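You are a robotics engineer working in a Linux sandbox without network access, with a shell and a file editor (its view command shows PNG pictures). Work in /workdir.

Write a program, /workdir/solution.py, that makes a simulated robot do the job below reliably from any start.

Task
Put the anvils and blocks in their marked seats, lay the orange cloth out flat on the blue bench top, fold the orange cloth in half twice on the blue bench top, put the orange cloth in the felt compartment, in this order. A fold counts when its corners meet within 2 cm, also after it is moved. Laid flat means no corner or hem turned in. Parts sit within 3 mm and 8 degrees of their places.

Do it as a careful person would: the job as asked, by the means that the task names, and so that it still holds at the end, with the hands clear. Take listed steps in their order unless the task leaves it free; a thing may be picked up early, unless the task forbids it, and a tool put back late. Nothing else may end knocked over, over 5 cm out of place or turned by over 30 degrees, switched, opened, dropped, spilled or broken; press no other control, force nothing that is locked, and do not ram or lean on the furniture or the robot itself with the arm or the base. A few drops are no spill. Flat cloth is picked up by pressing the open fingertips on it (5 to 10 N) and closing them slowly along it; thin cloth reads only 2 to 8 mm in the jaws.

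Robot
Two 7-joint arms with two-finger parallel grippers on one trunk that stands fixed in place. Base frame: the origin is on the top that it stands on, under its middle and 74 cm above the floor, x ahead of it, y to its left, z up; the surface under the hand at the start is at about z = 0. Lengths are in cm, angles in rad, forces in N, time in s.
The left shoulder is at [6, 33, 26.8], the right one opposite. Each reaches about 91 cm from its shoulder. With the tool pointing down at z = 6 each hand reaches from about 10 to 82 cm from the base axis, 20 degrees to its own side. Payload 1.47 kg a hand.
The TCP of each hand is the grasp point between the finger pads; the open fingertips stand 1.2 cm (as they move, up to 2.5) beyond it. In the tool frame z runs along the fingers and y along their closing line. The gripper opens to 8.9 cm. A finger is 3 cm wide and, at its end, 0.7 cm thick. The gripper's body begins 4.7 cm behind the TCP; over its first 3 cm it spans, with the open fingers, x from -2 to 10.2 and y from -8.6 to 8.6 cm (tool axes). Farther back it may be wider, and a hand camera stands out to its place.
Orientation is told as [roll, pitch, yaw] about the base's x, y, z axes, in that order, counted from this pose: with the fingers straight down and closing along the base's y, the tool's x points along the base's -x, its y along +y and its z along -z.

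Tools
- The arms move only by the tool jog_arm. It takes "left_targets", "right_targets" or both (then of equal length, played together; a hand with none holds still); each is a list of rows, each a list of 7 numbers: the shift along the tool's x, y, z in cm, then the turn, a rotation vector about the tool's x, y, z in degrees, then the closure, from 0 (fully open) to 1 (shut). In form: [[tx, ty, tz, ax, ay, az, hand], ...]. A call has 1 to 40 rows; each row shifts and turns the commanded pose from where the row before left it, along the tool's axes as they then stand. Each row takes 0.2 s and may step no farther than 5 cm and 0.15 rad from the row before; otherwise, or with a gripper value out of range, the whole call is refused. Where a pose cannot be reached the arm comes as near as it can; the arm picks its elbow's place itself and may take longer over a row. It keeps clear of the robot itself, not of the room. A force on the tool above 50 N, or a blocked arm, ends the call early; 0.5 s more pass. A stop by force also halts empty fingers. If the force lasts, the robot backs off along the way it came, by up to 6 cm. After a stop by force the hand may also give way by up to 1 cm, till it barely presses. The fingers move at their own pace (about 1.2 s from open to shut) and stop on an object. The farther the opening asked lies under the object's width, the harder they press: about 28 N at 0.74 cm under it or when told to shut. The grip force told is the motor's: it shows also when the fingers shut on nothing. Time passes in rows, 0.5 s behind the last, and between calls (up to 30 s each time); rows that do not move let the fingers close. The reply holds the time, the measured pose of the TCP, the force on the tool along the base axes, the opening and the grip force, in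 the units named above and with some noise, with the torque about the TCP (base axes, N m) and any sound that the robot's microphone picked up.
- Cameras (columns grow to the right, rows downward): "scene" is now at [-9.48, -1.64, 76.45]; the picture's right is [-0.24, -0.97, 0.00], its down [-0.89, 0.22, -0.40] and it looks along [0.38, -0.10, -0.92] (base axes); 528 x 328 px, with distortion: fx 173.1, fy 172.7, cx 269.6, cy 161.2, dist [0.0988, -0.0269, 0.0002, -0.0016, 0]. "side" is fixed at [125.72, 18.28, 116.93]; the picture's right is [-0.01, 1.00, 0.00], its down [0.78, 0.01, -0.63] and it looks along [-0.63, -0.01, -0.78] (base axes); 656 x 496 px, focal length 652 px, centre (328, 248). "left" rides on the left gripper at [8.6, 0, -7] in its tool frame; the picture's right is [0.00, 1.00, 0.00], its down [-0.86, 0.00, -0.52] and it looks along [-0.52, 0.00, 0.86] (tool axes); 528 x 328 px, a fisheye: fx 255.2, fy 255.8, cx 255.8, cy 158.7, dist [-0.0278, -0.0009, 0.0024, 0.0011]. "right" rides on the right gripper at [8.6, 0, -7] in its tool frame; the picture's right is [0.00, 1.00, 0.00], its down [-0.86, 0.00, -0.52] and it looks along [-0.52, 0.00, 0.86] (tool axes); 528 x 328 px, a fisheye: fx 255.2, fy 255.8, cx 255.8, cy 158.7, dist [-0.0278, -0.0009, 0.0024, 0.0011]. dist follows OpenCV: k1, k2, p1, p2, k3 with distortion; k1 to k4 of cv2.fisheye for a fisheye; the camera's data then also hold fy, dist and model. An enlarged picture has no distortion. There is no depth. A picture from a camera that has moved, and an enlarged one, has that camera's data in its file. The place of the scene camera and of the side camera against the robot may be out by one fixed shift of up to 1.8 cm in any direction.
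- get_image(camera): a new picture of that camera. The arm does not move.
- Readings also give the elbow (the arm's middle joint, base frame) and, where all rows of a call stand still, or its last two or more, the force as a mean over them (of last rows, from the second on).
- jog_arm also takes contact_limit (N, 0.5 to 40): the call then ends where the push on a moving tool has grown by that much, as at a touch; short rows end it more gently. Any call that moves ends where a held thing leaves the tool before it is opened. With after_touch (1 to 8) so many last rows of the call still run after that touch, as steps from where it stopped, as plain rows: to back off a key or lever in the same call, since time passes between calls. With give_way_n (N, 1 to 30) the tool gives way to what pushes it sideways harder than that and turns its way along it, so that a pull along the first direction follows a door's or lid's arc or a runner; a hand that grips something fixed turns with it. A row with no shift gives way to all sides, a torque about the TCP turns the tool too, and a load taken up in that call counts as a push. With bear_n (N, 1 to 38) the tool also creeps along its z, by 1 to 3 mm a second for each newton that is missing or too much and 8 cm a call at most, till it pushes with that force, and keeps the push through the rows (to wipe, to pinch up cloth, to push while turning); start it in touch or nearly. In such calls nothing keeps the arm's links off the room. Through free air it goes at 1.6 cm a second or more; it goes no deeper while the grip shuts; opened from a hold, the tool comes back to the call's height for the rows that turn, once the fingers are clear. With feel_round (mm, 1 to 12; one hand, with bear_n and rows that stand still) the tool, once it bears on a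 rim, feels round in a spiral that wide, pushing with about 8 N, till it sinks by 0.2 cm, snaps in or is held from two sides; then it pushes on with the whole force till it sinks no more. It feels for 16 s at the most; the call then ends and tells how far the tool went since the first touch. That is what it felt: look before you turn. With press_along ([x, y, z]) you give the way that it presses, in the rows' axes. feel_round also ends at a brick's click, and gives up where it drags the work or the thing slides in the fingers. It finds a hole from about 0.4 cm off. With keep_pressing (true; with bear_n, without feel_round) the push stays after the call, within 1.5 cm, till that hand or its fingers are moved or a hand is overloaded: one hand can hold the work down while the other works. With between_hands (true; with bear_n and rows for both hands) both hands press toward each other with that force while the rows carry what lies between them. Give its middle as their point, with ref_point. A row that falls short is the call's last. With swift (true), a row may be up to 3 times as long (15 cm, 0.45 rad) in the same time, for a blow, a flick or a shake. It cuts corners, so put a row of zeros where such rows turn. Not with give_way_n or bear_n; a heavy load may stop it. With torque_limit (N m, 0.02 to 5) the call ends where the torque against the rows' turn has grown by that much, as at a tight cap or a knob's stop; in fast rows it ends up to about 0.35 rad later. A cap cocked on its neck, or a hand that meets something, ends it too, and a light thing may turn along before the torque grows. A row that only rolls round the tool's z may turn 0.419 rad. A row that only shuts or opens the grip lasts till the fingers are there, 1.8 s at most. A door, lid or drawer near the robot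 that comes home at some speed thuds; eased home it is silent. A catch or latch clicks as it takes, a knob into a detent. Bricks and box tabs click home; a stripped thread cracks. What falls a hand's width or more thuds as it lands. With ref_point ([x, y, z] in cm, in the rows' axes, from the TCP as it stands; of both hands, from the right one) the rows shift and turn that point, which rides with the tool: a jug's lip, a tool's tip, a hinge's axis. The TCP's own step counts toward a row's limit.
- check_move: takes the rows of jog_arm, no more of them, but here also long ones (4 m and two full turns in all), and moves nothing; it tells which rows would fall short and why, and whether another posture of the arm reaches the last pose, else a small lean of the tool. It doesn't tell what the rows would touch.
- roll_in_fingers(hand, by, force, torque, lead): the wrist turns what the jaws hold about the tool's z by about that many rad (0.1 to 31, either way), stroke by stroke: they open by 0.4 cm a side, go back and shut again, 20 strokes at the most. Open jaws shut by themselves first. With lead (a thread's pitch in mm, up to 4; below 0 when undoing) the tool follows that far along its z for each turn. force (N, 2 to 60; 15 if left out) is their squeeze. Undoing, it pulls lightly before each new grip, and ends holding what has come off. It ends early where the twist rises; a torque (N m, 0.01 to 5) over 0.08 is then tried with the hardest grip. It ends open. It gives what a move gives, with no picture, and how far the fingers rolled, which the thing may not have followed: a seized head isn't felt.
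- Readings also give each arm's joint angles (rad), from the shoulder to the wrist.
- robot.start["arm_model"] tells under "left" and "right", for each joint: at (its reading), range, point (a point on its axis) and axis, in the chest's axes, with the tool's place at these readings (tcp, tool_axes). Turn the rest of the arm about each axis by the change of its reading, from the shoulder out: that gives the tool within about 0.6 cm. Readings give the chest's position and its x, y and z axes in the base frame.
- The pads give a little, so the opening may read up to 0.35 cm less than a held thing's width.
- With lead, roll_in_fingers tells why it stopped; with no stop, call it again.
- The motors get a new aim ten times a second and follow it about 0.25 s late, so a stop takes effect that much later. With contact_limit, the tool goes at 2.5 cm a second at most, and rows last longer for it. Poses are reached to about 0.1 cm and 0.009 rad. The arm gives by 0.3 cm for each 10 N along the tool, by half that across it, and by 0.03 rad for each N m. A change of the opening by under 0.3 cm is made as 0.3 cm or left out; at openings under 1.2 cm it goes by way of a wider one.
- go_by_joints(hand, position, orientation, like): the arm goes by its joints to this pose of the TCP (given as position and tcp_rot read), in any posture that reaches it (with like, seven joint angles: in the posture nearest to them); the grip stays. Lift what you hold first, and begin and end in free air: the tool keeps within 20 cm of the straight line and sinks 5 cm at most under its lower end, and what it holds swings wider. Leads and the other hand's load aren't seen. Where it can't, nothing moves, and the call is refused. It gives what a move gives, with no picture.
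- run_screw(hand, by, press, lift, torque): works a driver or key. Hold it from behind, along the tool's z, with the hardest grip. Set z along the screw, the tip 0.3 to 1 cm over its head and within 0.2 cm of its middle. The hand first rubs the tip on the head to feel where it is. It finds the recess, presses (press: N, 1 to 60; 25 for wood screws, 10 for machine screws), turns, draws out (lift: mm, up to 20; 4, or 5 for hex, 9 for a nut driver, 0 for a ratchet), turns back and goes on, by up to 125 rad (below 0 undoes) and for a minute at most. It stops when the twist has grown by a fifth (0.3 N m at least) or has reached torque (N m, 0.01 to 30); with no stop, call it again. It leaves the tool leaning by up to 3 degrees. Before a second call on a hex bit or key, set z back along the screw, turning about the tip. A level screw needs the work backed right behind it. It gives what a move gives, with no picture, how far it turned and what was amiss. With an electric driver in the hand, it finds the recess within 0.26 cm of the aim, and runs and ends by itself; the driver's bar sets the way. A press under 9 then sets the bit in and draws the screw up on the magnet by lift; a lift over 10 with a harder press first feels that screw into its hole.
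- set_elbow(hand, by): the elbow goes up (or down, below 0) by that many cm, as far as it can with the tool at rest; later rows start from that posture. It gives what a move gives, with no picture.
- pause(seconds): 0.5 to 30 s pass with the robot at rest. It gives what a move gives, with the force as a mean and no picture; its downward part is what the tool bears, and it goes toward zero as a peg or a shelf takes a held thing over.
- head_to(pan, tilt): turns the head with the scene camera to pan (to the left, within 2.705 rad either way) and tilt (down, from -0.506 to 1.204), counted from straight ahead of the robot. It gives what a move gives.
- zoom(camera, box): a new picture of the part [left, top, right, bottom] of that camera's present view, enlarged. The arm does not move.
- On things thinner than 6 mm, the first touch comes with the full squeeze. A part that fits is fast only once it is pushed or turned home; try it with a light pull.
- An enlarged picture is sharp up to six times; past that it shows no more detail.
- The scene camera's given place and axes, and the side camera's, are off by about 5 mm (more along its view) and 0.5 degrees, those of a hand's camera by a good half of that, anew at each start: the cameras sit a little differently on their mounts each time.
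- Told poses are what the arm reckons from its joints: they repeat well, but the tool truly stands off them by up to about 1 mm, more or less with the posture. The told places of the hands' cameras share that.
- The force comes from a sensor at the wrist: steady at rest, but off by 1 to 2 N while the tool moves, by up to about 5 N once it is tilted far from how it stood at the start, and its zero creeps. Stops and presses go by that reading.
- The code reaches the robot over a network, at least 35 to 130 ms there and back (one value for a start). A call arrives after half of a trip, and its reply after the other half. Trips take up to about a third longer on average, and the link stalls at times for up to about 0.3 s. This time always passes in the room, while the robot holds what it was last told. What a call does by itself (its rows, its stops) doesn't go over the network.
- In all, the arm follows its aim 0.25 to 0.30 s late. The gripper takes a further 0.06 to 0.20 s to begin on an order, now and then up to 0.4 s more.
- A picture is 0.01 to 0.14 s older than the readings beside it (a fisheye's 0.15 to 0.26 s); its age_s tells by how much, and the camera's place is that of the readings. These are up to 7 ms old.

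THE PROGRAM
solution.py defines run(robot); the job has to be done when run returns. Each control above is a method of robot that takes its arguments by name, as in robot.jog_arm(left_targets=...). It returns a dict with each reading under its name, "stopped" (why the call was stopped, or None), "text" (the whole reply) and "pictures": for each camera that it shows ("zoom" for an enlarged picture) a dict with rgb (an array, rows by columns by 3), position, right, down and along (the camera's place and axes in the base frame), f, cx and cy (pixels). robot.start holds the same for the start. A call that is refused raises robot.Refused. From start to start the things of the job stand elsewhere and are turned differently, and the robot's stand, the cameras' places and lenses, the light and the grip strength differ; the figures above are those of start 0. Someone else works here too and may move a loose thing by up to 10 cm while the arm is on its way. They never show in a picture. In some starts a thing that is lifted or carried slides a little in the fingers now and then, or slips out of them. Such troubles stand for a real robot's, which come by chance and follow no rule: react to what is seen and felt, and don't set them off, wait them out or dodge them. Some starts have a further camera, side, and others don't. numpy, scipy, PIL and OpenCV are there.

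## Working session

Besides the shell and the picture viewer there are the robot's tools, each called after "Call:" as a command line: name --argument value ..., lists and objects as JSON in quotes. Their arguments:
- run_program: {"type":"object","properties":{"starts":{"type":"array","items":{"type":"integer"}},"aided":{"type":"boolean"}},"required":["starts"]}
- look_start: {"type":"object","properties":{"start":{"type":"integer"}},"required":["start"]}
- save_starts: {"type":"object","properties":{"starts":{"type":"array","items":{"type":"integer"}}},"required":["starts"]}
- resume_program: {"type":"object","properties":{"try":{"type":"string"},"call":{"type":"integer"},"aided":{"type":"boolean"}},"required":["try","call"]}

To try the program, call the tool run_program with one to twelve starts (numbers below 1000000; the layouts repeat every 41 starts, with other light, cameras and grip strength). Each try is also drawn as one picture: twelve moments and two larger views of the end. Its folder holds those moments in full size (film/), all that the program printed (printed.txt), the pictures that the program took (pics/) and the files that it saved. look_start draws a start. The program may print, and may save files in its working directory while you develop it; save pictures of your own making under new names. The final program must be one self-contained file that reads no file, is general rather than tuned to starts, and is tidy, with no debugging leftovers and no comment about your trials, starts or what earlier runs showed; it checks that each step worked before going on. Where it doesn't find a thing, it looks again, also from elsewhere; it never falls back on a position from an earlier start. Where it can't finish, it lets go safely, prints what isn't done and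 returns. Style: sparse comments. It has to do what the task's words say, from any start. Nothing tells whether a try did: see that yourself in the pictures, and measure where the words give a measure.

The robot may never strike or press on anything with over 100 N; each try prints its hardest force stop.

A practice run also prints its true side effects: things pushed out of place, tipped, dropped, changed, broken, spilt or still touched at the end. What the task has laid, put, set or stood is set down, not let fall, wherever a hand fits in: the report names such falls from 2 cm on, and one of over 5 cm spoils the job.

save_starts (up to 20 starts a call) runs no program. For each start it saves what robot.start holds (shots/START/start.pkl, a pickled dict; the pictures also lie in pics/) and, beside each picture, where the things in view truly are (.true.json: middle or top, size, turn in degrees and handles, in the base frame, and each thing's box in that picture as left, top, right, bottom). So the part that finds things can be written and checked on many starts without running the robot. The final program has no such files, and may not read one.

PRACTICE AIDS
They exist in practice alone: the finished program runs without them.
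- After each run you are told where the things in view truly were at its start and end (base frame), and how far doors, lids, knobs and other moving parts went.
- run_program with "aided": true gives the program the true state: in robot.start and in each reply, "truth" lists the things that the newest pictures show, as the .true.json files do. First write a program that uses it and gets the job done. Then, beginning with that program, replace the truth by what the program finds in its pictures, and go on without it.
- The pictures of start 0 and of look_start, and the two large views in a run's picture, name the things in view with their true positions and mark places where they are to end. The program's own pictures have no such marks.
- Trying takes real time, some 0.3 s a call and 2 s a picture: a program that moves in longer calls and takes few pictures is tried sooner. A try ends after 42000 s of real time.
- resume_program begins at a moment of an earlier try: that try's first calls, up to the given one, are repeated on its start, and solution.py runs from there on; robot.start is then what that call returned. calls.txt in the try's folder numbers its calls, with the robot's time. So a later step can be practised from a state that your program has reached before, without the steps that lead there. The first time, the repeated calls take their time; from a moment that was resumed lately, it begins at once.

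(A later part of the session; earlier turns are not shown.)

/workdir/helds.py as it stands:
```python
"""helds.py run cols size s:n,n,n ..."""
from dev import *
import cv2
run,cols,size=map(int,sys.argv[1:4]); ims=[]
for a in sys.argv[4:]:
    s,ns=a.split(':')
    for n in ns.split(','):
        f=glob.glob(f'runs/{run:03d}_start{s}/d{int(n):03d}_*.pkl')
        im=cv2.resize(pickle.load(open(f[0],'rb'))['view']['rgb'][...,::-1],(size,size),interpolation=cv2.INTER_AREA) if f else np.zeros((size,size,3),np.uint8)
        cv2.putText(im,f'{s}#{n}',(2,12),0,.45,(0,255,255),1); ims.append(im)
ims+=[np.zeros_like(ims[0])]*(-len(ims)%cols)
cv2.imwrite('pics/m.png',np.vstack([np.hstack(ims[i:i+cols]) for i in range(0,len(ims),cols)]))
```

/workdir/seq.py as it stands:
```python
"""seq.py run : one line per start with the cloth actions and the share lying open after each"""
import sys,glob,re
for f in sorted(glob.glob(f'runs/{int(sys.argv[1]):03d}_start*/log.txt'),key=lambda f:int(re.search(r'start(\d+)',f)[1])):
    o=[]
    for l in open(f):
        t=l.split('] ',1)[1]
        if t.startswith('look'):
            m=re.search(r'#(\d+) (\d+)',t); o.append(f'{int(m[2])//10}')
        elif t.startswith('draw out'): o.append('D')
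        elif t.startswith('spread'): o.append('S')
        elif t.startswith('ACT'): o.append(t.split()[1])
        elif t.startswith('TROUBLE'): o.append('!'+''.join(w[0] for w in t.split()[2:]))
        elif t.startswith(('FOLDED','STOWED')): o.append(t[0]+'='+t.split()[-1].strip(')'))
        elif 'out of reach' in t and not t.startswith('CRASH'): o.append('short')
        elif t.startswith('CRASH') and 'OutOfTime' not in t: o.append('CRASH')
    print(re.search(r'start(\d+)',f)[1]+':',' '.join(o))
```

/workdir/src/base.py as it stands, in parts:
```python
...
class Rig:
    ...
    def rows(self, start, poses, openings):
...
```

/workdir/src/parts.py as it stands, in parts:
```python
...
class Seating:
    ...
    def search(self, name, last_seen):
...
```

```bash
cd /workdir; python helds.py 43 6 270 95:19,20,21,25,26,27 111:28,29,30,34,35,36 129:28,29,30,34,35,36 44:31,53,54,55,60,61; grep -v " jog:" runs/043_start111/log.txt | awk '/ACT: f2/{p++} p==1' | sed -n '12,60p' | cut -c1-210
```

```text
[281 824] clasped: 0.20 [0.1 0.2 0. ]
[281 825] hand: #27 ([[33.4, -29.5, 0.9], [33.3, -30.1, 1.0], [27.9, 0.8, 0.1], [28.1, 0.8, 0.1]], 1.6, 0.51)
[288 858] peek: #28 [ 32.32 -24.17   0.  ] ([[33.5, -22.1, 3.5], [33.5, -22.6, 3.7], [26.5, 7.3, 0.1], [26.8, 7.3, 0.1]], 3.7, 0.5)
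[293 883] down: {'left': (([-0.5,  0.8,  3.9]), ([ 0.16, -0.03,  0.02]))} [np.float64(0.6)]
[295 897] closed: 3.10 [(0.2, 6.7)]
[297 905] pinched: [0.2] [0.01]
[297 906] hand: #29
[302 932] peek: #30 [0.2, 0.2] ([[31.8, -8.4, 16.9], [31.8, -8.3, 17.1], [27.1, 7.4, 0.1], [27.4, 7.3, 0.1]], 17.1, 0.29)
[302 933] corner: #31 left [26.66  7.57  0.  ] 1.04 -0.46 0.69 0.11 ([[31.8, -8.4, 16.9], [31.8, -8.3, 17.1], [27.1, 7.4, 0.1], [27.4, 7.3, 0.1]], 17.1, 0.29)
[306 959] peek: #32 [0.2, 0.2] ([[29.5, 3.5, 10.0], [29.4, 3.6, 10.1], [27.1, 7.4, 0.1], [27.4, 7.3, 0.1]], 10.1, 0.24)
[306 960] corner: #33 right [26.8   7.29  0.  ] -0.30 -0.08 0.36 0.00 ([[29.5, 3.5, 10.0], [29.4, 3.6, 10.1], [27.1, 7.4, 0.1], [27.4, 7.3, 0.1]], 10.1, 0.24)
[309 981] peek: #34 [0.23, 0.23] ([[28.6, 6.3, 3.6], [28.5, 6.1, 3.6], [26.9, 6.9, 0.2], [27.3, 6.8, 0.1]], 3.6, 0.24)
[309 982] hand: #35
[313 1009] peek: #36 [-3.2 -4.9  4.8] [2.5 4.3 1.8] ([[28.9, 6.3, 3.1], [28.8, 6.1, 3.1], [27.6, 7.2, 0.2], [28.0, 7.1, 0.1]], 3.1, 0.24)
[317 1025] joints: [1.007, 0.508, 0.012, 2.101, 0.269, -0.122, -1.812] [-19.23  -2.7   49.79] [-1.265, 0.976, 1.292, 2.164, -1.166, 1.037, 0.103]
[318 1030] peek: #37 ([[28.9, 8.2, 0.7], [28.2, 6.5, 0.2], [28.3, 7.0, 0.2], [28.7, 7.0, 0.1]], 2.4, 0.26)
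[322 1034] front: #38 right 3 SPREAD 1.95 ('ERR', 1.91) ([[28.9, 8.2, 0.7], [28.2, 6.5, 0.2], [28.3, 7.0, 0.2], [28.7, 7.0, 0.1]], 2.4, 0.26)
[322 1034] GATE: ['right'] []
[331 1041] reposed: left [-0.113, -0.075, 0.255, 1.962, 0.021, 1.251, 2.484] None
[331 1041] look: #39 242.06 [[15.3, 15.4, 13.9, 15.1], [0.8, 0.2, 0.1, 1.2], [2.0, 1.8, 1.7, 2.3]] ([[28.9, 8.2, 0.7], [28.2, 6.5, 0.2], [28.3, 7.0, 0.2], [28.7, 7.0, 0.1]], 2.4, 0.26)
[331 1041] FOLDED: ('ERR', 1.91)
[331 1041] ACT: st
[337 1048] down: {'left': (([0. , 0.6, 2.3]), ([-0.01, -0.13,  0.01]))} [np.float64(-0.1)]
[341 1068] slid: [-0.7  0.9  2.7]
[345 1074] look: #40 245.53 [[15.2, 15.3, 15.8, 14.0], [1.1, 0.7, 0.2, 0.1], [2.3, 1.9, 1.7, 1.7]] ([[24.3, -24.9, 0.5], [26.0, -25.3, 0.2], [25.5, -25.3, 0.2], [25.6, -24.8, 0.1]], 2.4, 0.26)
[345 1074] FOLDED: ('ERR', 1.83)
[345 1074] steps: [0.17] 0.0
[345 1074] edge: -26.65 [ 24.27 -25.61   0.  ] 7.03 15.55 5.26
[355 1081] waiting: [0.4 0.2 0.1] [0.25, 1.246, -0.258, 1.145, 1.583, 1.525, -0.798] [-0.03  0.05 -0.03]
[360 1089] down: {'left': (([0. , 0.6, 2. ]), ([ 0.11, -0.07, -0.01]))} [np.float64(0.0)]
[362 1097] slid: [-0.7  0.9  3.2]
[362 1098] hand: #41 ([[24.9, -30.1, -0.7], [26.7, -30.0, -1.4], [26.0, -30.0, -1.5], [26.1, -29.4, -1.7]], 2.3, 0.25)
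[365 1115] clasped: 0.36 [0.1 0.6 3.1]
[365 1116] hand: #42 ([[24.7, -30.2, 1.3], [26.5, -30.6, 1.0], [26.3, -30.4, 0.9], [27.1, -29.3, 0.6]], 2.3, 0.26)
[374 1163] peek: #43 0.33 [0.3 0.5 0.1] ([[23.5, -14.0, 29.5], [25.2, -14.1, 28.6], [24.9, -14.0, 28.5], [25.0, -13.6, 27.5]], 29.5, 0.1)
[380 1193] peek: #44 0.33 [-0.1  0.4  0.1] ([[-7.2, 8.7, 23.9], [-6.0, 10.3, 23.1], [-6.4, 10.0, 23.0], [-6.6, 10.4, 22.0]], 23.9, 0.11)
[384 1219] peek: #45 0.33 [-0.6  0.1  2.5] ([[5.7, -3.7, 6.1], [6.8, -2.4, 5.3], [6.5, -2.5, 5.2], [6.3, -2.3, 4.3]], 6.1, 0.24)
[387 1231] peek: #46 ([[7.9, -5.5, 1.9], [8.3, -4.0, 2.0], [8.3, -4.4, 1.9], [8.3, -3.8, 1.9]], 3.8, 0.25)
[387 1231] ACT: i [ 7.35 -4.55  2.24]
[392 1244] down: {'right': (([-0.5,  0.3,  2.7]), ([-0.01, -0.02,  0.01]))} [np.float64(0.3)]
[400 1259] front: #47 right 3 SPREAD 1.65 ('ERR', 1.75) ([[7.9, -5.5, 1.9], [8.3, -4.0, 2.0], [8.3, -4.4, 1.9], [8.3, -3.8, 1.9]], 3.8, 0.25)
[400 1259] GATE: [] []
[413 1269] reposed: right [0.4, -0.497, 0.0, 2.56, -0.002, 1.082, -1.171] None
[413 1270] look: #48 241.34 [[14.0, 14.5, 15.4, 15.5], [0.5, 0.6, 0.9, 0.3], [1.7, 2.0, 2.1, 2.0]] ([[7.9, -5.5, 1.9], [8.3, -4.0, 2.0], [8.3, -4.4, 1.9], [8.3, -3.8, 1.9]], 3.8, 0.25)
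[413 1270] FOLDED: ('ERR', 1.75)
[413 1270] STOWED: [8.63 9.58 1.8 ] ('ERR', 1.75)
[413 1270] ACT: DONE ('ERR', 1.75)
[415 1272] look: #49 261.57 [[15.4, 14.1, 15.8, 16.0], [1.2, 0.3, 0.9, 0.4], [1.8, 2.2, 2.2, 2.0]] ([[7.9, -5.5, 1.9], [8.3, -4.0, 2.0], [8.3, -4.4, 1.9], [8.3, -3.8, 1.9]], 3.8, 0.25)
[415 1272] no: left 3.33 0.00 0.00 38.00
```

View /workdir/pics/m.png

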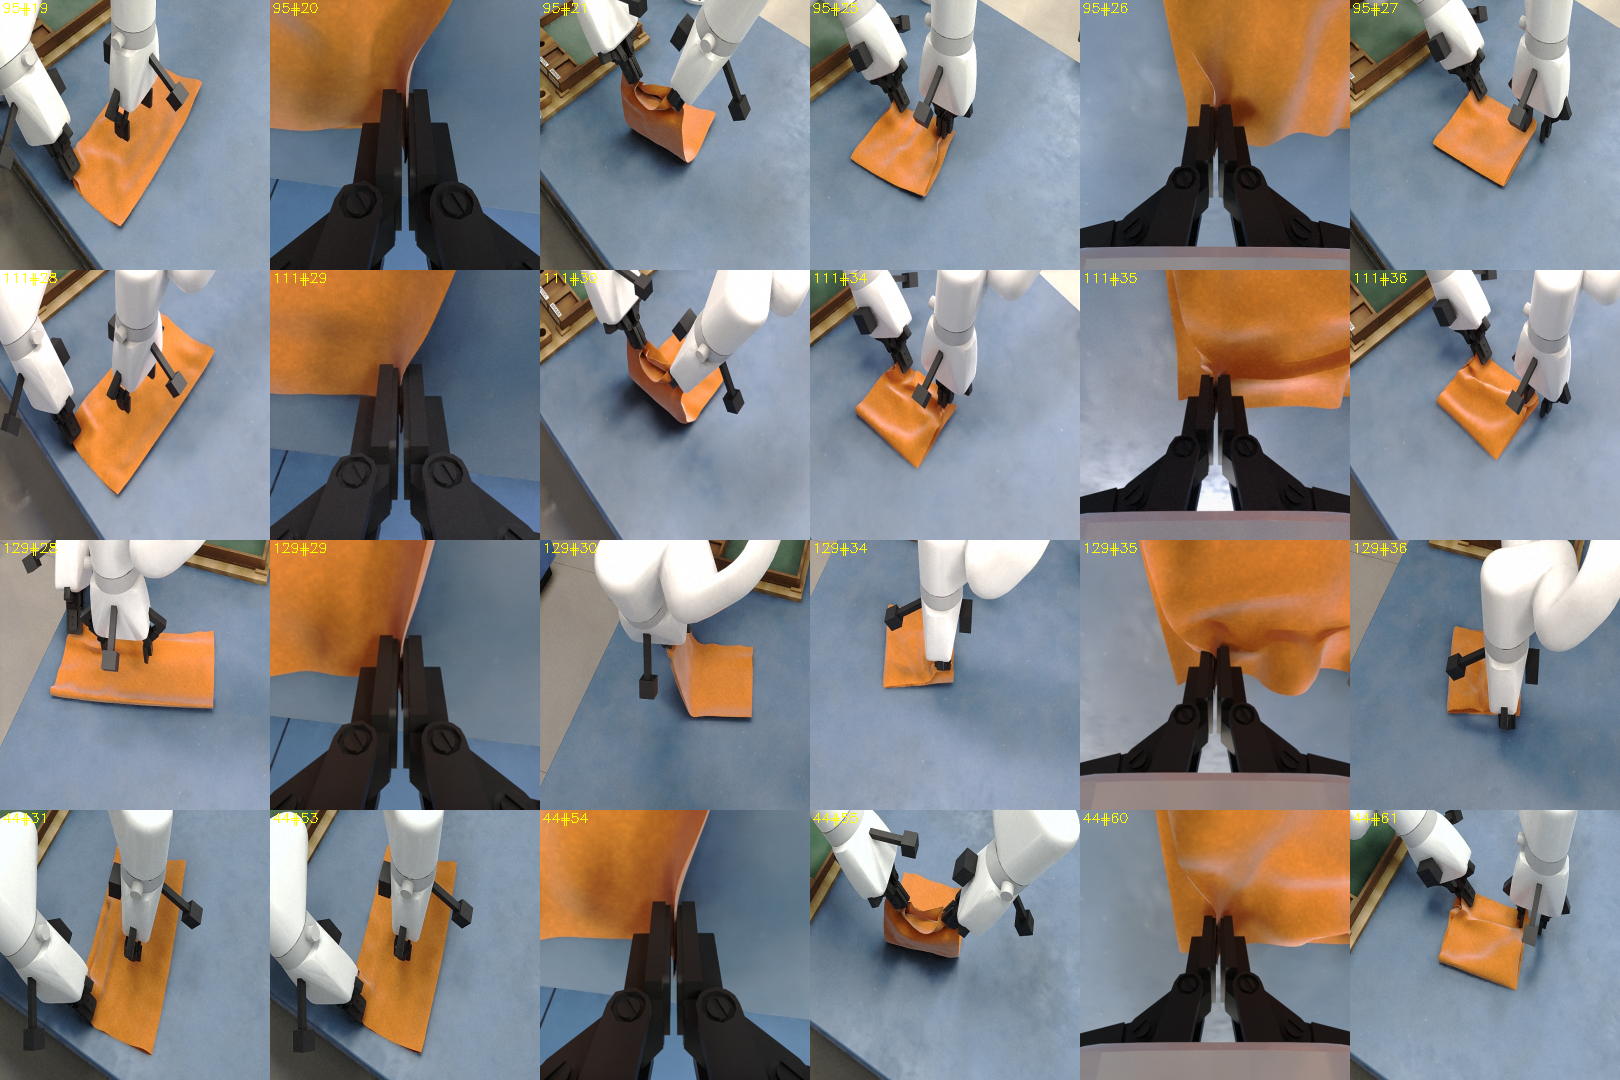

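```bash
cd /workdir; grep " V:" runs/043_start{95,111,129,44,48}/log.txt; for s in 95 111 129 44 48; do echo $s; grep -v " jog:" runs/043_start$s/log.txt | awk '/ACT: f2/{p=1} /ACT: [DRHs]|TROUBLE/{p=0} p&&/peek|look|front|FOLDED/' | grep -o "^\[[0-9 ]*\] [a-zA-Z]*: #[0-9]*" | awk '{printf "%s%s ",$3,$4}'; echo; done
```

```text
runs/043_start95/log.txt:[0 0] V: {'odd': 0, 'apex': 15.2}
runs/043_start111/log.txt:[0 0] V: {'odd': 1, 'apex': 14.5}
runs/043_start129/log.txt:[0 0] V: {'odd': 0, 'apex': 15.2}
runs/043_start44/log.txt:[0 0] V: {'odd': 1, 'apex': 14.5}
runs/043_start48/log.txt:[0 0] V: {'odd': 1, 'apex': 14.5}
95
look:#16 peek:#19 peek:#21 peek:#23 peek:#25 peek:#27 peek:#28 front:#29 look:#30 look:#64 peek:#67 
111
look:#25 peek:#28 peek:#30 peek:#32 peek:#34 peek:#36 peek:#37 front:#38 look:#39 look:#75 peek:#78 
129
look:#25 peek:#28 peek:#30 peek:#32 peek:#34 peek:#36 peek:#37 front:#38 look:#39 look:#102 peek:#105 
44
look:#28 peek:#31 look:#50 peek:#53 peek:#55 peek:#57 peek:#59 peek:#61 peek:#62 front:#63 look:#64 look:#98 peek:#101 
48
look:#61 peek:#64 peek:#66 peek:#68 peek:#70 peek:#72 peek:#73 front:#74 front:#75 
```

```bash
cd /workdir; python helds.py 43 5 300 95:23,25,28,29,30 111:32,34,37,38,39 129:32,34,37,38,39 44:57,59,62,63,64 48:68,70,73,74,75
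```

```text
(no output)
```

View /workdir/pics/m.png

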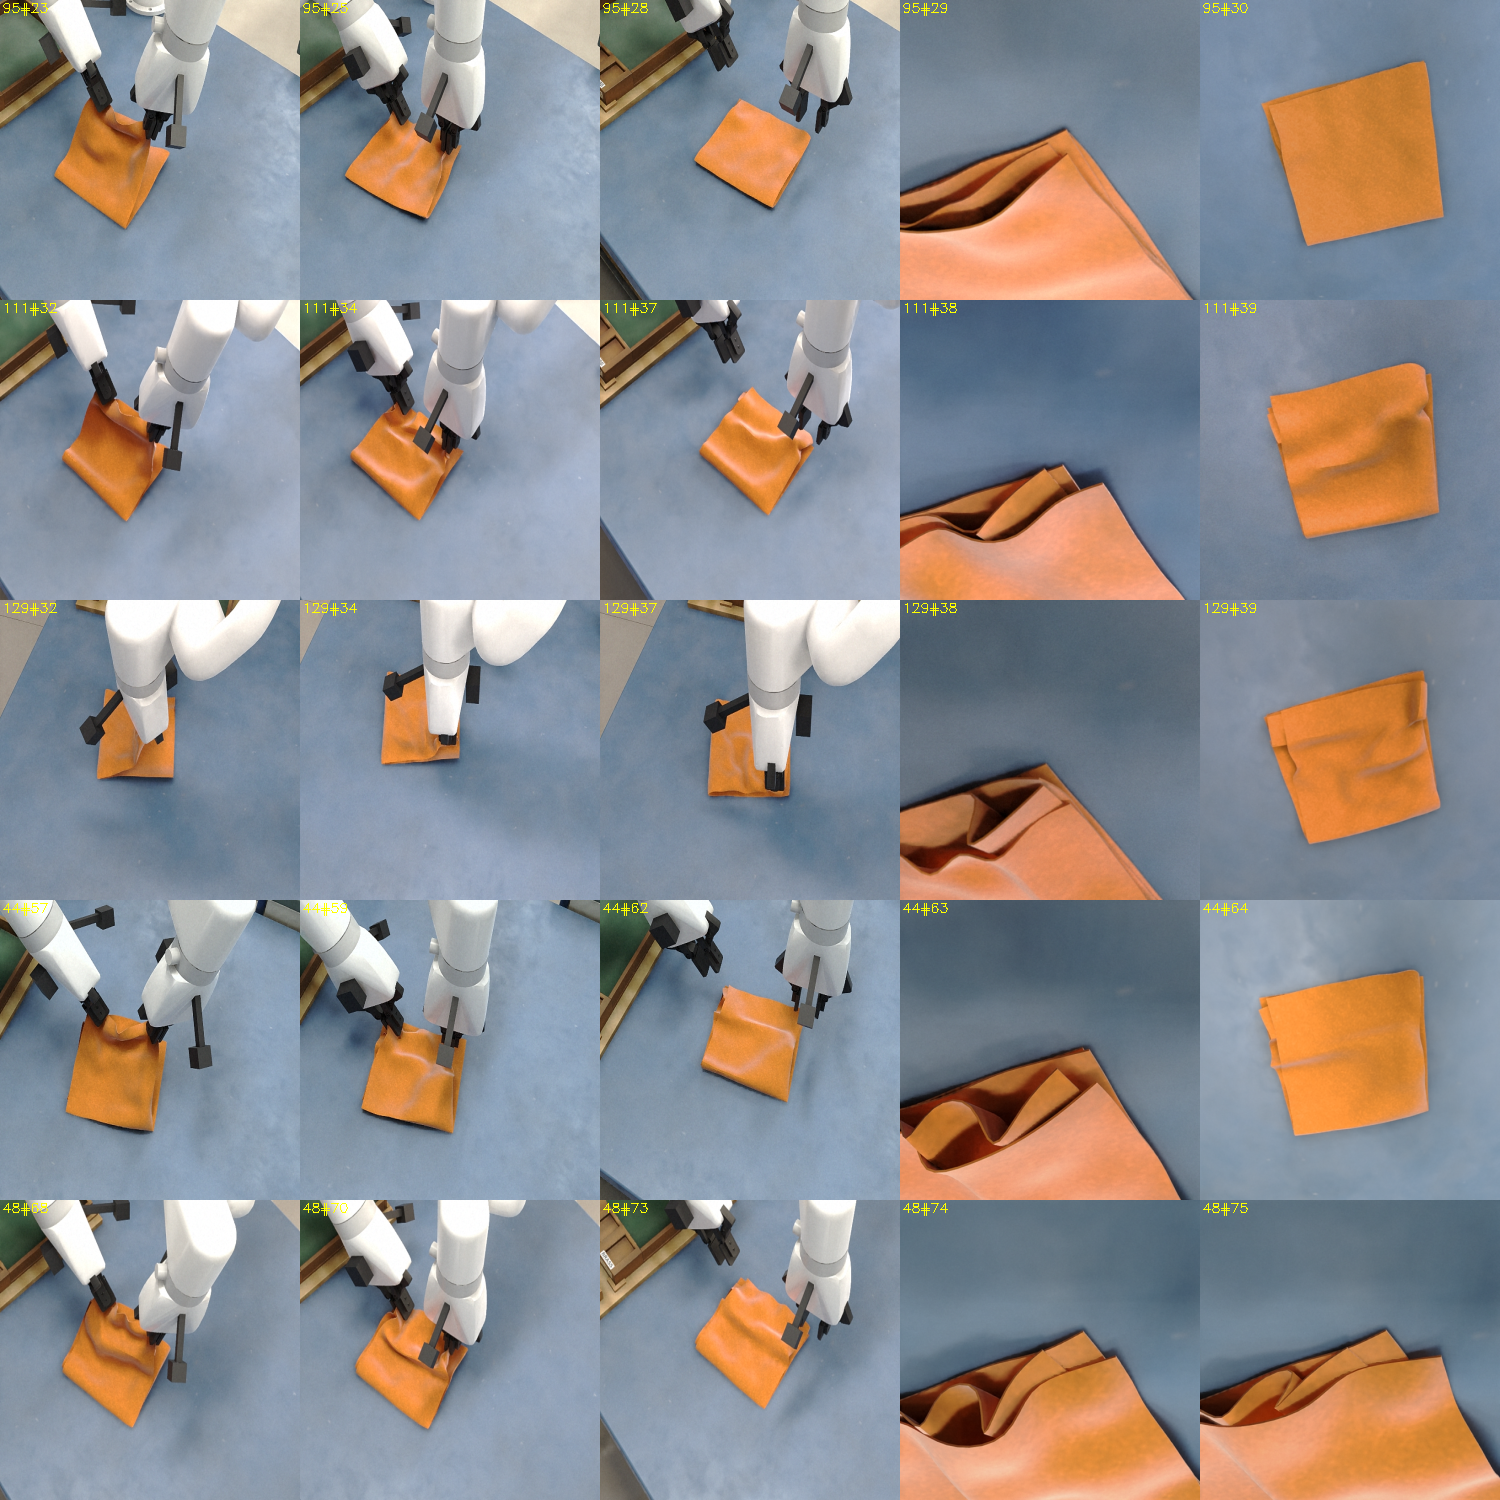

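```bash
cd /workdir; grep -v " jog:" runs/043_start88/log.txt | sed -n '8,26p' | cut -c1-250; ls runs/043_start88 runs/043_start88/film | head -50 | tr '\n' ' '; python helds.py 43 4 330 88:2,3,4,5; python - <<'EOF'
import cv2,glob,numpy as np
a=cv2.imread('/workdir/pics/m.png'); f=sorted(glob.glob('/workdir/runs/043_start88/film/*'))
b=[cv2.resize(cv2.imread(x),(660,495)) for x in (f[4],f[-1])]
cv2.imwrite('/workdir/pics/m.png',np.vstack([a,np.hstack(b)]))
EOF
```

```text
[50 54] ACT: D 0.56 [43.12 -4.79  0.  ]
[57 71] down: {'left': (([-0.1, -0.3,  6.5]), ([-0.09,  0.04,  0.01]))} [np.float64(0.0)]
[60 98] closed: 4.10 [(0.84, 10.9)]
[62 110] pinched: [0.28] [0.0]
[66 141] peek: #2 [0.28] ([[22.4, -6.3, 36.2], [30.0, -12.4, 32.5], [30.1, -11.9, 27.4], [17.7, -13.0, 25.9]], 44.9, 0.13)
[71 175] peek: #3 [0.28] ([[45.3, 24.9, 0.1], [50.5, 12.5, 0.1], [46.5, 9.6, 0.1], [31.4, 6.3, 1.6]], 6.8, 0.27)
[80 213] look: #4 1377.86 [[24.7, 53.0, 48.6, 21.9], [4.4, 8.0, 1.7, 6.2], [1.9, 2.1, 1.6, 2.8]] ([[42.6, 18.1, 20.9], [49.5, 18.3, 29.6], [45.3, 13.3, 29.1], [48.8, 9.0, 19.7]], 44.8, 0.14)
[83 221] look: #5 1212.54 [[33.7, 16.6, 52.7, 33.7], [2.7, 10.2, 3.7, 8.4], [2.2, 2.7, 1.4, 2.2]] ([[53.3, 10.3, 20.3], [58.1, 12.5, 29.3], [55.2, 6.6, 28.9], [60.3, 2.4, 20.2]], 44.7, 0.14)
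[85 228] look: #6 1366.74 [[27.1, 48.6, 48.8, 21.8], [1.7, 6.9, 2.8, 6.3], [1.9, 2.3, 1.5, 2.8]] ([[52.2, 12.5, 20.8], [58.7, 12.6, 29.6], [54.5, 7.6, 29.0], [58.3, 3.0, 19.7]], 44.8, 0.14)
[87 236] look: #7 1360.05 [[42.3, 16.8, 48.2, 34.3], [2.8, 8.7, 4.3, 6.7], [2.3, 1.5, 2.7, 1.8]] ([[52.5, 13.0, 20.8], [59.0, 13.4, 29.6], [55.0, 8.3, 28.9], [58.9, 4.0, 19.7]], 44.8, 0.14)
[88 242] look: #8 1352.64 [[25.7, 50.8, 49.5, 21.0], [3.1, 7.3, 2.8, 6.1], [1.9, 2.5, 1.4, 2.8]] ([[52.8, 13.4, 20.7], [59.3, 13.8, 29.5], [55.3, 8.7, 28.9], [59.2, 4.6, 19.6]], 44.7, 0.14)
[90 248] look: #9 1354.12 [[25.6, 50.8, 49.6, 21.1], [2.9, 7.2, 2.8, 6.2], [1.9, 2.5, 1.4, 2.8]] ([[53.0, 13.4, 20.7], [59.5, 13.8, 29.5], [55.5, 8.8, 28.9], [59.3, 4.7, 19.7]], 44.8, 0.14)
[92 254] look: #10 1359.65 [[26.3, 50.2, 49.4, 21.2], [2.5, 7.0, 2.9, 6.2], [1.9, 2.4, 1.4, 2.8]] ([[53.0, 13.5, 20.7], [59.5, 13.8, 29.5], [55.4, 8.8, 28.9], [59.2, 4.2, 19.7]], 44.8, 0.14)
[94 260] look: #11 1347.55 [[26.1, 50.0, 49.1, 21.0], [2.5, 7.1, 2.9, 6.3], [1.9, 2.4, 1.3, 2.8]] ([[53.0, 13.3, 20.7], [59.4, 13.8, 29.4], [55.4, 8.8, 28.9], [59.0, 4.4, 19.6]], 44.7, 0.14)
[94 260] CRASH: Traceback (most recent call last): |   File "solution.py", line 2180, in run |     folding.run() |     ~~~~~~~~~~~^^ |   File "solution.py", line 2310, in again |     _run(self) |     ~~~~^^^^^^ |   File "solution.py", line 2146, in r
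[102 284] ACT: DONE ('ERR', 13.66)
runs/043_start88: calls.txt d001_look.pkl d002_peek.pkl d003_peek.pkl d004_look.pkl d005_look.pkl d006_look.pkl d007_look.pkl d008_look.pkl d009_look.pkl d010_look.pkl d011_look.pkl film film.png log.txt pics printed.txt solution.py  runs/043_start88/film: 00_0s.png 01_0s.png 02_14s.png 03_19s.png 04_33s.png 05_41s.png 06_57s.png 07_66s.png 08_80s.png 09_87s.png 10_98s.png 11_102s.png 
```

View /workdir/pics/m.png

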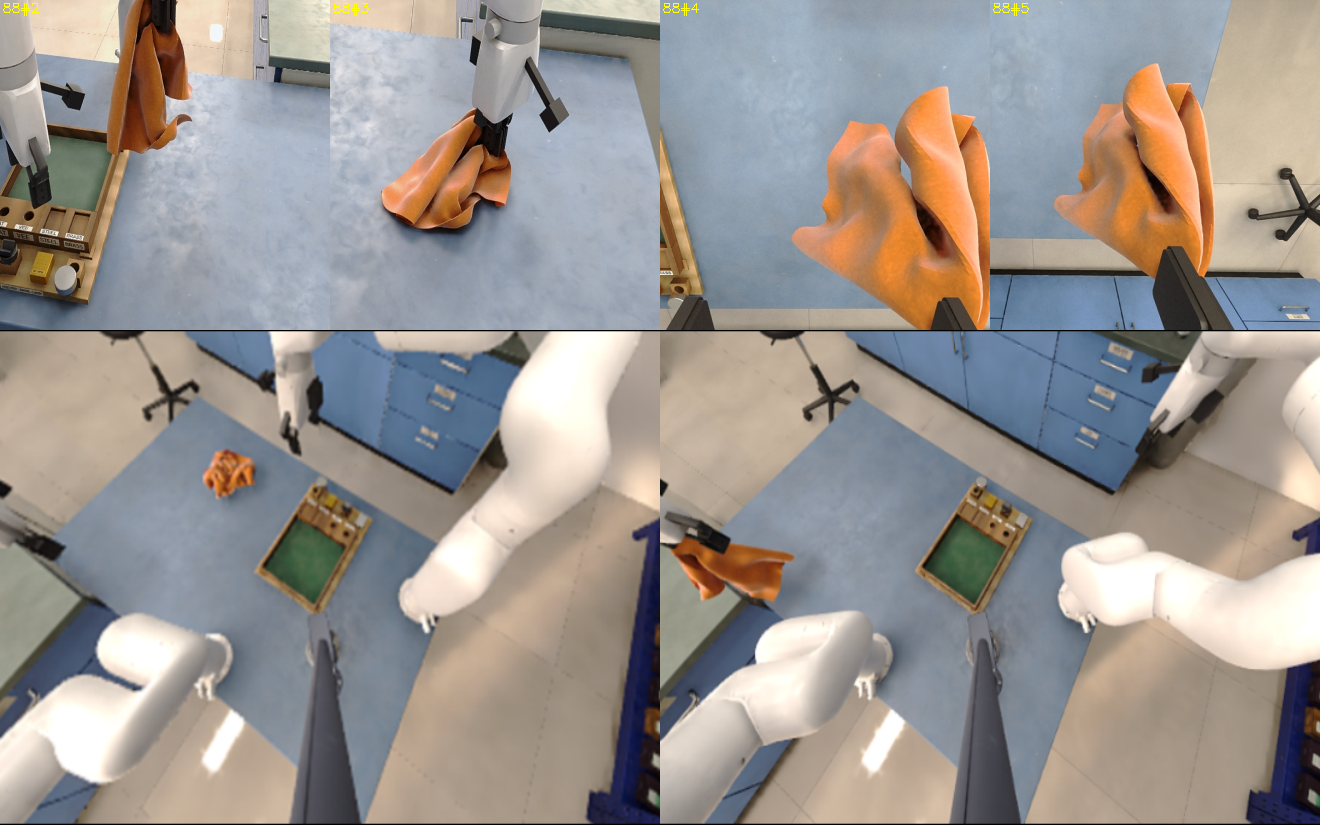

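```bash
cd /workdir; cat looks.py; python looks.py 43 150 108:1 
```

```text
"""looks.py run size start... : rectified look pictures per start with true corners"""
from dev import *
load_src(globals(),'base','shapes','vision','survey'); exec(DEVSRC)
run,size=int(sys.argv[1]),int(sys.argv[2]); rows=[]
N=1600//size
for a in sys.argv[3:]:
    s,lo=map(int,(a+":0").split(":")[:2])
    row=[]
    for f in sorted(glob.glob(f"runs/{run:03d}_start{s}/d*_look.pkl"))[lo:lo+N]:
        d=unplain(pickle.load(open(f,'rb'))); v=d['view']; case=d['case']
        T=[t for t in d['truth'] or [] if t['name']=='orange cloth']
        o=d['outline']; c=case.inv()((o.max(0)+o.min(0))/2) if o is not None else FELT
        half=21 if o is not None and norm(o.max(0)-o.min(0))>33 else 14
        g=(pixel_grid([size,size])/size*2-1)*half
        P=case(np.dstack([c[0]+g[...,0],c[1]-g[...,1],0*g[...,0]+c[2]]))
        im=np.ascontiguousarray(sample(v.rgb,v.project(P))[...,::-1])
        for t in T:
            for i,q in enumerate(case.inv()(t['own_corners'])):
                x,y=int(((q[0]-c[0])/half+1)*size/2),int(((c[1]-q[1])/half+1)*size/2)
                cv2.circle(im,(x,y),2,(255,255,255),-1); cv2.putText(im,str(i),(x+3,y-3),0,.35,(255,255,255),1)
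        cv2.putText(im,f'{s}#{int(f.split("/")[-1][1:4])} {c[0]:.0f},{c[1]:.0f} h{half}',(2,12),0,.4,(0,255,255),1)
        row.append(im)
    rows.append(row)
n=max(map(len,rows))
cv2.imwrite('pics/m.png',np.vstack([np.hstack(r+[np.zeros((size,size,3),np.uint8)]*(n-len(r))) for r in rows]))
```

View /workdir/pics/m.png

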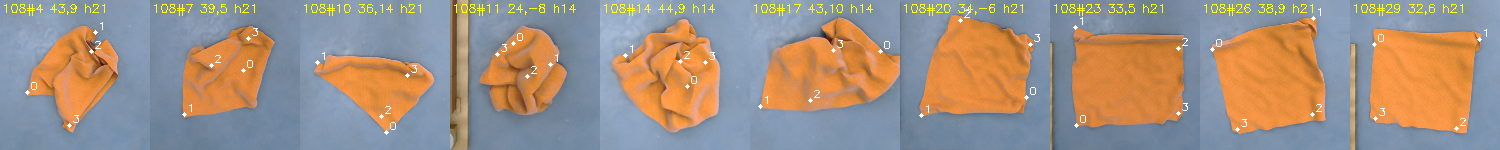

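```bash
cd /workdir; python looks.py 43 160 108:7 108:16 104:18 136:7 136:17 95:19 48:2 48:12; python seq.py 43 | grep -E "^(108|104|136|95|48):" | cut -c1-60 >/dev/null
```

```text
(no output)
```

View /workdir/pics/m.png

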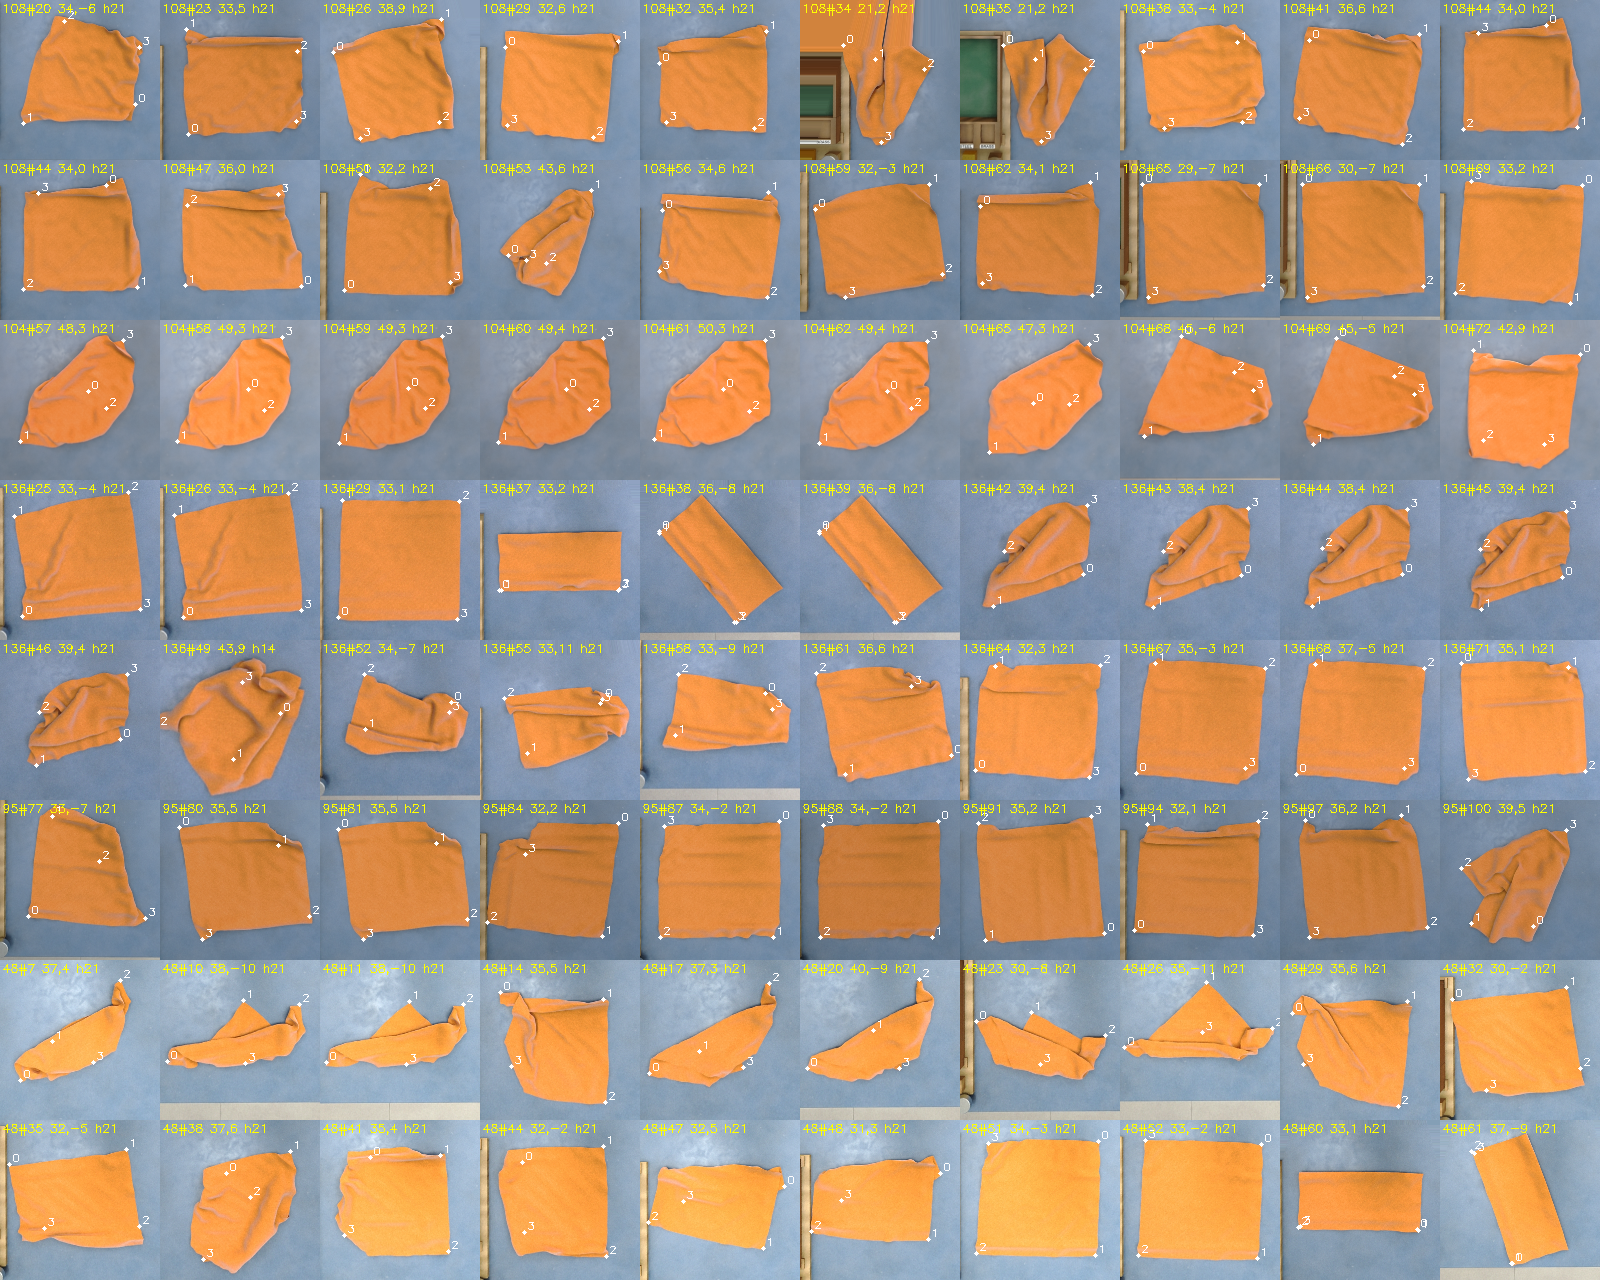

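```bash
cd /workdir; python - <<'EOF'
import glob,re,collections
import numpy as np
tot=collections.Counter(); 
for run in ('037','043'):
  for fn in sorted(glob.glob(f'runs/{run}_start*/log.txt')):
    L=[l.split('] ',1)[-1] for l in open(fn).read().split('\n') if ' jog:' not in l]
    act=None; rows=[]; share=None
    for t in L:
        if t.startswith('look'): share=int(re.search(r'#\d+ (\d+)',t)[1])//10
        if t.startswith('ACT'):
            act=t; rows=[]; tot[act.split()[1][0]]+=1
        if t.startswith(('closed','pinched')): rows.append(t[:60])
        if t.startswith('down') and not rows: dn=re.findall(r"\(\(\[([^\]]*)\]\), \(\[([^\]]*)\]",t)
        if t.startswith('TROUBLE') and ('catch' in t or 'stay' in t) and act.split()[1]!='f2':
            print(run,re.search(r'start(\d+)',fn)[1],share,act.split()[1],t[13:26],' '.join(rows),[(a.split(',')[2].strip(),b.split(',')[0].strip()) for a,b in dn])
print(tot)
EOF
```

```text
037 103 90 He fingers did n closed: 4.10 [(0.48, 9.3), (0.36, 8.6)] pinched: [0.12, 0.24] [0.0, 0.0] [('7.', '0.06'), ('2.9', '-0.06')]
037 107 26 st right hand di  [('4.', '0.09')]
037 107 46 R+ fingers did n closed: 4.00 [(0.56, 11.2), (0.2, 6.9)] pinched: [0.08, 0.2] [0.0, 0.0] [('6.7', '0.15'), ('3.3', '0.07')]
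037 107 65 R+e fingers did n closed: 4.00 [(0.0, 8.6), (0.16, 7.8)] pinched: [0.0, 0.16] [0.0, 0.0] [('4.9', '-0.'), ('4.7', '0.08')]
037 107 42 R- cloth did not closed: 4.00 [(0.24, 9.4), (0.64, 6.5)] pinched: [0.2, 0.6] [0.0, 0.09] [('7.7', '0.16'), ('4.1', '-0.02')]
037 107 26 D fingers did n closed: 4.10 [(0.0, 8.1)] pinched: [0.0] [0.01] [('4.6', '-0.18')]Traceback (most recent call last):
  File "<stdin>", line 14, in <module>
AttributeError: 'NoneType' object has no attribute 'split'
```

```bash
cd /workdir; cat > t28.py <<'EOF'
import glob,re,collections,sys
import numpy as np
tot=collections.Counter(); 
for run in sys.argv[1:]:
  for fn in sorted(glob.glob(f'runs/{run}_start*/log.txt')):
    L=[l.split('] ',1)[-1] for l in open(fn).read().split('\n') if ' jog:' not in l]
    act=None; rows=[]; share=None; lost=''
    for t in L:
        if t.startswith('look'): share=int(re.search(r'#\d+ (\d+)',t)[1])//10
        if t.startswith('ACT'):
            act=t; rows=[]; tot[act.split()[1][0]]+=1; lost=''
        if t.startswith(('closed','pinched')): rows.append(re.sub(r'closed: |pinched:','',t[:60]))
        if t.startswith('lost'): lost=t[5:]
        if t.startswith('down') and not rows: dn=re.findall(r"\(\(\[([^\]]*)\]\), \(\[([^\]]*)\]",t)
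        if act and t.startswith('TROUBLE') and ('catch' in t or 'stay' in t) and act.split()[1] not in('f2','st'):
            print(run,re.search(r'start(\d+)',fn)[1],share,act.split()[1],t[13:18],' '.join(rows),' '.join(a.split(',')[2].strip()+'/'+b.split(',')[0].strip() for a,b in dn),lost)
print(tot)
EOF
python t28.py 043
```

```text
043 102 33 R+ finge 4.00 [(0.92, 9.2), (0.19, 7.0)]  [0.11, 0.19] [0.0, 0.0] 5.1/0.07 4.1/-0.12 
043 102 32 R- cloth 4.00 [(0.51, 7.3), (0.59, 9.2)]  [0.49, 0.27] [0.0, 0.01] 5.4/0.11 3.4/-0.12  [60.53 13.02  2.5  -0.79  0.  ] [0.0, 0.27]
043 102 35 R+e finge 3.20 [(0.51, 8.0), (0.0, 6.1)]  [0.19, 0.0] [0.0, 0.0] 3.5/0.06 4.8/-0.01 
043 104 55 R+ finge 4.00 [(0.09, 10.2), (0.2, 7.4)]  [0.09, 0.2] [0.0, 0.01] 5.3/0.2 2./-0.03 
043 104 56 R+ finge 4.00 [(0.15, 8.7), (0.2, 6.3)]  [0.11, 0.2] [0.0, 0.0] 4.4/0.18 2.6/-0.06 
043 104 55 R- finge 4.00 [(0.11, 7.2), (0.24, 6.8)]  [0.11, 0.24] [0.01, 0.01] 4.1/-0.03 2.6/-0.11 
043 104 57 R- finge 4.00 [(0.15, 7.0), (0.2, 6.9)]  [0.11, 0.2] [0.0, 0.0] 3.5/-0.03 2.7/-0.12 
043 104 58 R- finge 4.00 [(0.09, 6.8), (0.24, 6.7)]  [0.09, 0.24] [0.0, 0.0] 4./-0.02 2.7/0.02 
043 104 58 R+ finge 4.00 [(0.2, 8.0), (0.0, 7.7)]  [0.2, 0.0] [0.01, 0.0] 5.9/0.12 5.3/-0.19 
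043 104 89 He finge 4.10 [(0.0, 7.7), (0.2, 6.9)]  [0.0, 0.2] [0.0, 0.01] 8.2/0.26 2.8/-0.02 
043 108 38 D cloth 4.10 [(0.14, 7.0)]  [0.14] [0.01] 4.2/-0.06  [52.61  8.33 40.5   1.38  0.  ] [0.0]
043 108 68 R- cloth 4.00 [(0.5, 7.4), (0.76, 8.3)]  [0.5, 0.14] [0.0, 0.0] 5.1/-0.08 3.5/0.  [60.34 13.24  2.5  -0.78  0.  ] [0.0, 0.14]
043 111 52 R- finge 4.00 [(0.2, 7.5), (0.6, 5.5)]  [0.2, 0.0] [0.0, 0.08] 6.7/0.01 3.2/-0.04 
043 111 48 R- finge 3.20 [(0.16, 7.5), (0.52, 7.1)]  [0.16, 0.0] [0.01, 0.01] 2.5/-0. 4.8/0.02 
043 111 33 D finge 4.10 [(0.0, 6.0)]  [0.0] [0.0] 3.9/-0.12 
043 136 47 R- finge 4.00 [(0.12, 6.5), (0.24, 6.9)]  [0.12, 0.24] [0.0, 0.01] 5.3/0.16 3.4/-0.02 
043 136 44 R- finge 4.00 [(0.0, 7.4), (0.44, 6.4)]  [0.0, 0.28] [0.01, 0.0] 5.6/0.17 4.7/-0.05 
043 136 43 R+ finge 3.20 [(0.0, 8.8), (0.16, 10.6)]  [0.0, 0.16] [0.01, 0.0] 4.4/0.19 4.9/0.07 
043 136 43 R- finge 3.20 [(0.0, 6.3), (0.2, 7.3)]  [0.0, 0.2] [0.0, 0.01] 5.1/0.11 5.2/-0.03 
043 145 90 H- finge 4.10 [(0.0, 6.1), (0.19, 7.1)]  [0.0, 0.19] [0.01, 0.01] 1.1/0.02 2.9/-0.02 
043 48 32 R+ finge 3.20 [(0.0, 7.7), (0.33, 6.8)]  [0.0, 0.23] [0.0, 0.01] 5.4/-0.03 4.1/0.01 
043 48 59 R- finge 4.00 [(0.2, 8.2), (0.0, 7.9)]  [0.2, 0.0] [0.0, 0.0] 3.3/-0. 4.5/0.06 
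043 95 82 H- finge 4.10 [(0.2, 7.3), (0.07, 4.6)]  [0.2, 0.07] [0.0, 0.01] 3.7/-0.13 3.4/-0.05 
Counter({'R': 105, 'H': 76, 'D': 54, 'f': 49, 'i': 30, 's': 4})
```

```bash
cd /workdir; for s in 102 104 108 111 129 136 143 145 44 48 95; do echo -n "$s: "; grep -h "cant:\|ACT: f2\|TROUBLE: the cloth's" runs/043_start$s/log.txt | awk '/cant/{printf " %s",$4} /f2/{printf "+"} /TROUBLE/{printf "X"}'; echo; done; grep -v " jog:" runs/043_start145/log.txt | awk '/ACT: f1/{p=1} /TROUBLE|ACT: f2/{p=0} p&&/front|look/' | cut -c1-110; grep -v " jog:" runs/043_start136/log.txt | awk '/ACT: f1/{p=1} /TROUBLE|ACT: f2/{p=0} p&&/front|look/' | cut -c1-110 | head -3
```

```text
102:  0.01+ 0.00+ 0.01+
104:  0.01+
108:  0.01+
111:  0.00+ 0.01+
129:  0.01+ 0.00X 0.01+
136:  0.00X 0.01+
143:  0.00+ 0.01+ 0.00+
145:  0.01X 0.00X 0.01X 0.00+ 0.01+
44:  0.00+ 0.01+ 0.00+
48:  0.00+X 0.01+
95:  0.01+ 0.00+
[192 577] front: #18 left 2 SPREAD 0.63 ('ERR', 1.58) ([[27.1, -6.7, 0.6], [26.9, -8.2, 0.1], [57.2, -5.5, 0.1
[192 578] front: #19 right 2 SPREAD 3.92 ('ERR', 1.58) ([[27.1, -6.7, 0.6], [26.9, -8.2, 0.1], [57.2, -5.5, 0.
[200 584] look: #20 439.98 [[13.6, 30.0, 13.4, 31.9], [0.4, 0.3, 1.0, 0.9], [1.7, 1.7, 2.1, 1.7]] ([[27.1, -6.
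[363 1130] front: #40 left 2 SPREAD 2.86 ('ERR', 4.46) ([[58.8, -0.3, 0.2], [28.2, -5.5, 0.4], [28.1, -5.2, 0.
[363 1131] front: #41 right 2 SPREAD 0.36 ('ERR', 4.46) ([[58.8, -0.3, 0.2], [28.2, -5.5, 0.4], [28.1, -5.2, 0
[388 1166] front: #42 left 2 SPREAD 3.03 ('ERR', 4.59) ([[58.8, -0.3, 0.2], [28.2, -5.5, 0.4], [28.1, -5.2, 0.
[388 1167] front: #43 right 2 SPREAD 0.30 ('ERR', 4.59) ([[58.8, -0.3, 0.2], [28.2, -5.5, 0.4], [28.1, -5.2, 0
[484 1458] front: #56 left 2 SPREAD 1.13 ('ERR', 1.1) ([[27.8, -5.7, 0.3], [27.8, -6.5, 0.1], [59.0, -5.0, 0.1
[484 1459] front: #57 right 2 SPREAD 1.02 ('ERR', 1.1) ([[27.8, -5.7, 0.3], [27.8, -6.5, 0.1], [59.0, -5.0, 0.
[492 1465] look: #58 448.59 [[13.6, 30.0, 14.7, 32.1], [0.8, 0.5, 0.9, 0.3], [1.8, 1.8, 2.1, 1.7]] ([[27.8, -5
[612 1831] front: #74 left 2 SPREAD 0.63 ('ERR', 0.54) ([[26.7, -6.7, 0.3], [57.6, -6.8, 0.1], [57.8, -6.3, 0.
[612 1832] front: #75 right 2 SPREAD 0.53 ('ERR', 0.54) ([[26.7, -6.7, 0.3], [57.6, -6.8, 0.1], [57.8, -6.3, 0
[620 1838] look: #76 496.43 [[15.4, 30.7, 15.3, 31.6], [0.3, 0.4, 0.4, 0.3], [1.7, 1.8, 1.9, 1.7]] ([[26.7, -6
[942 2666] front: #109 left 1 SPREAD 0.00 ('ERR', 1.12) ([[26.8, -6.0, 0.1], [26.9, -5.8, 0.1], [58.1, -6.7, 0
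[942 2666] front: #110 right 1 SPREAD 0.00 ('ERR', 1.12) ([[26.8, -6.0, 0.1], [26.9, -5.8, 0.1], [58.1, -6.7, 
[950 2673] look: #111 475.13 [[14.0, 30.8, 15.1, 32.5], [0.5, 0.2, 0.2, 0.6], [1.5, 1.8, 1.7, 1.7]] ([[26.8, -
[199 673] front: #19 left 1 SPREAD 0.00 ('ERR', 0.65) ([[16.0, -3.7, 0.2], [15.9, -3.2, 0.1], [46.8, -4.6, 0.1
[199 674] front: #20 right 2 SPREAD 0.47 ('ERR', 0.65) ([[16.0, -3.7, 0.2], [15.9, -3.2, 0.1], [46.8, -4.6, 0.
[207 681] look: #21 433.22 [[12.2, 30.5, 14.9, 31.4], [0.2, 0.4, 0.4, 1.2], [1.8, 1.8, 1.8, 1.5]] ([[16.0, -3.
```

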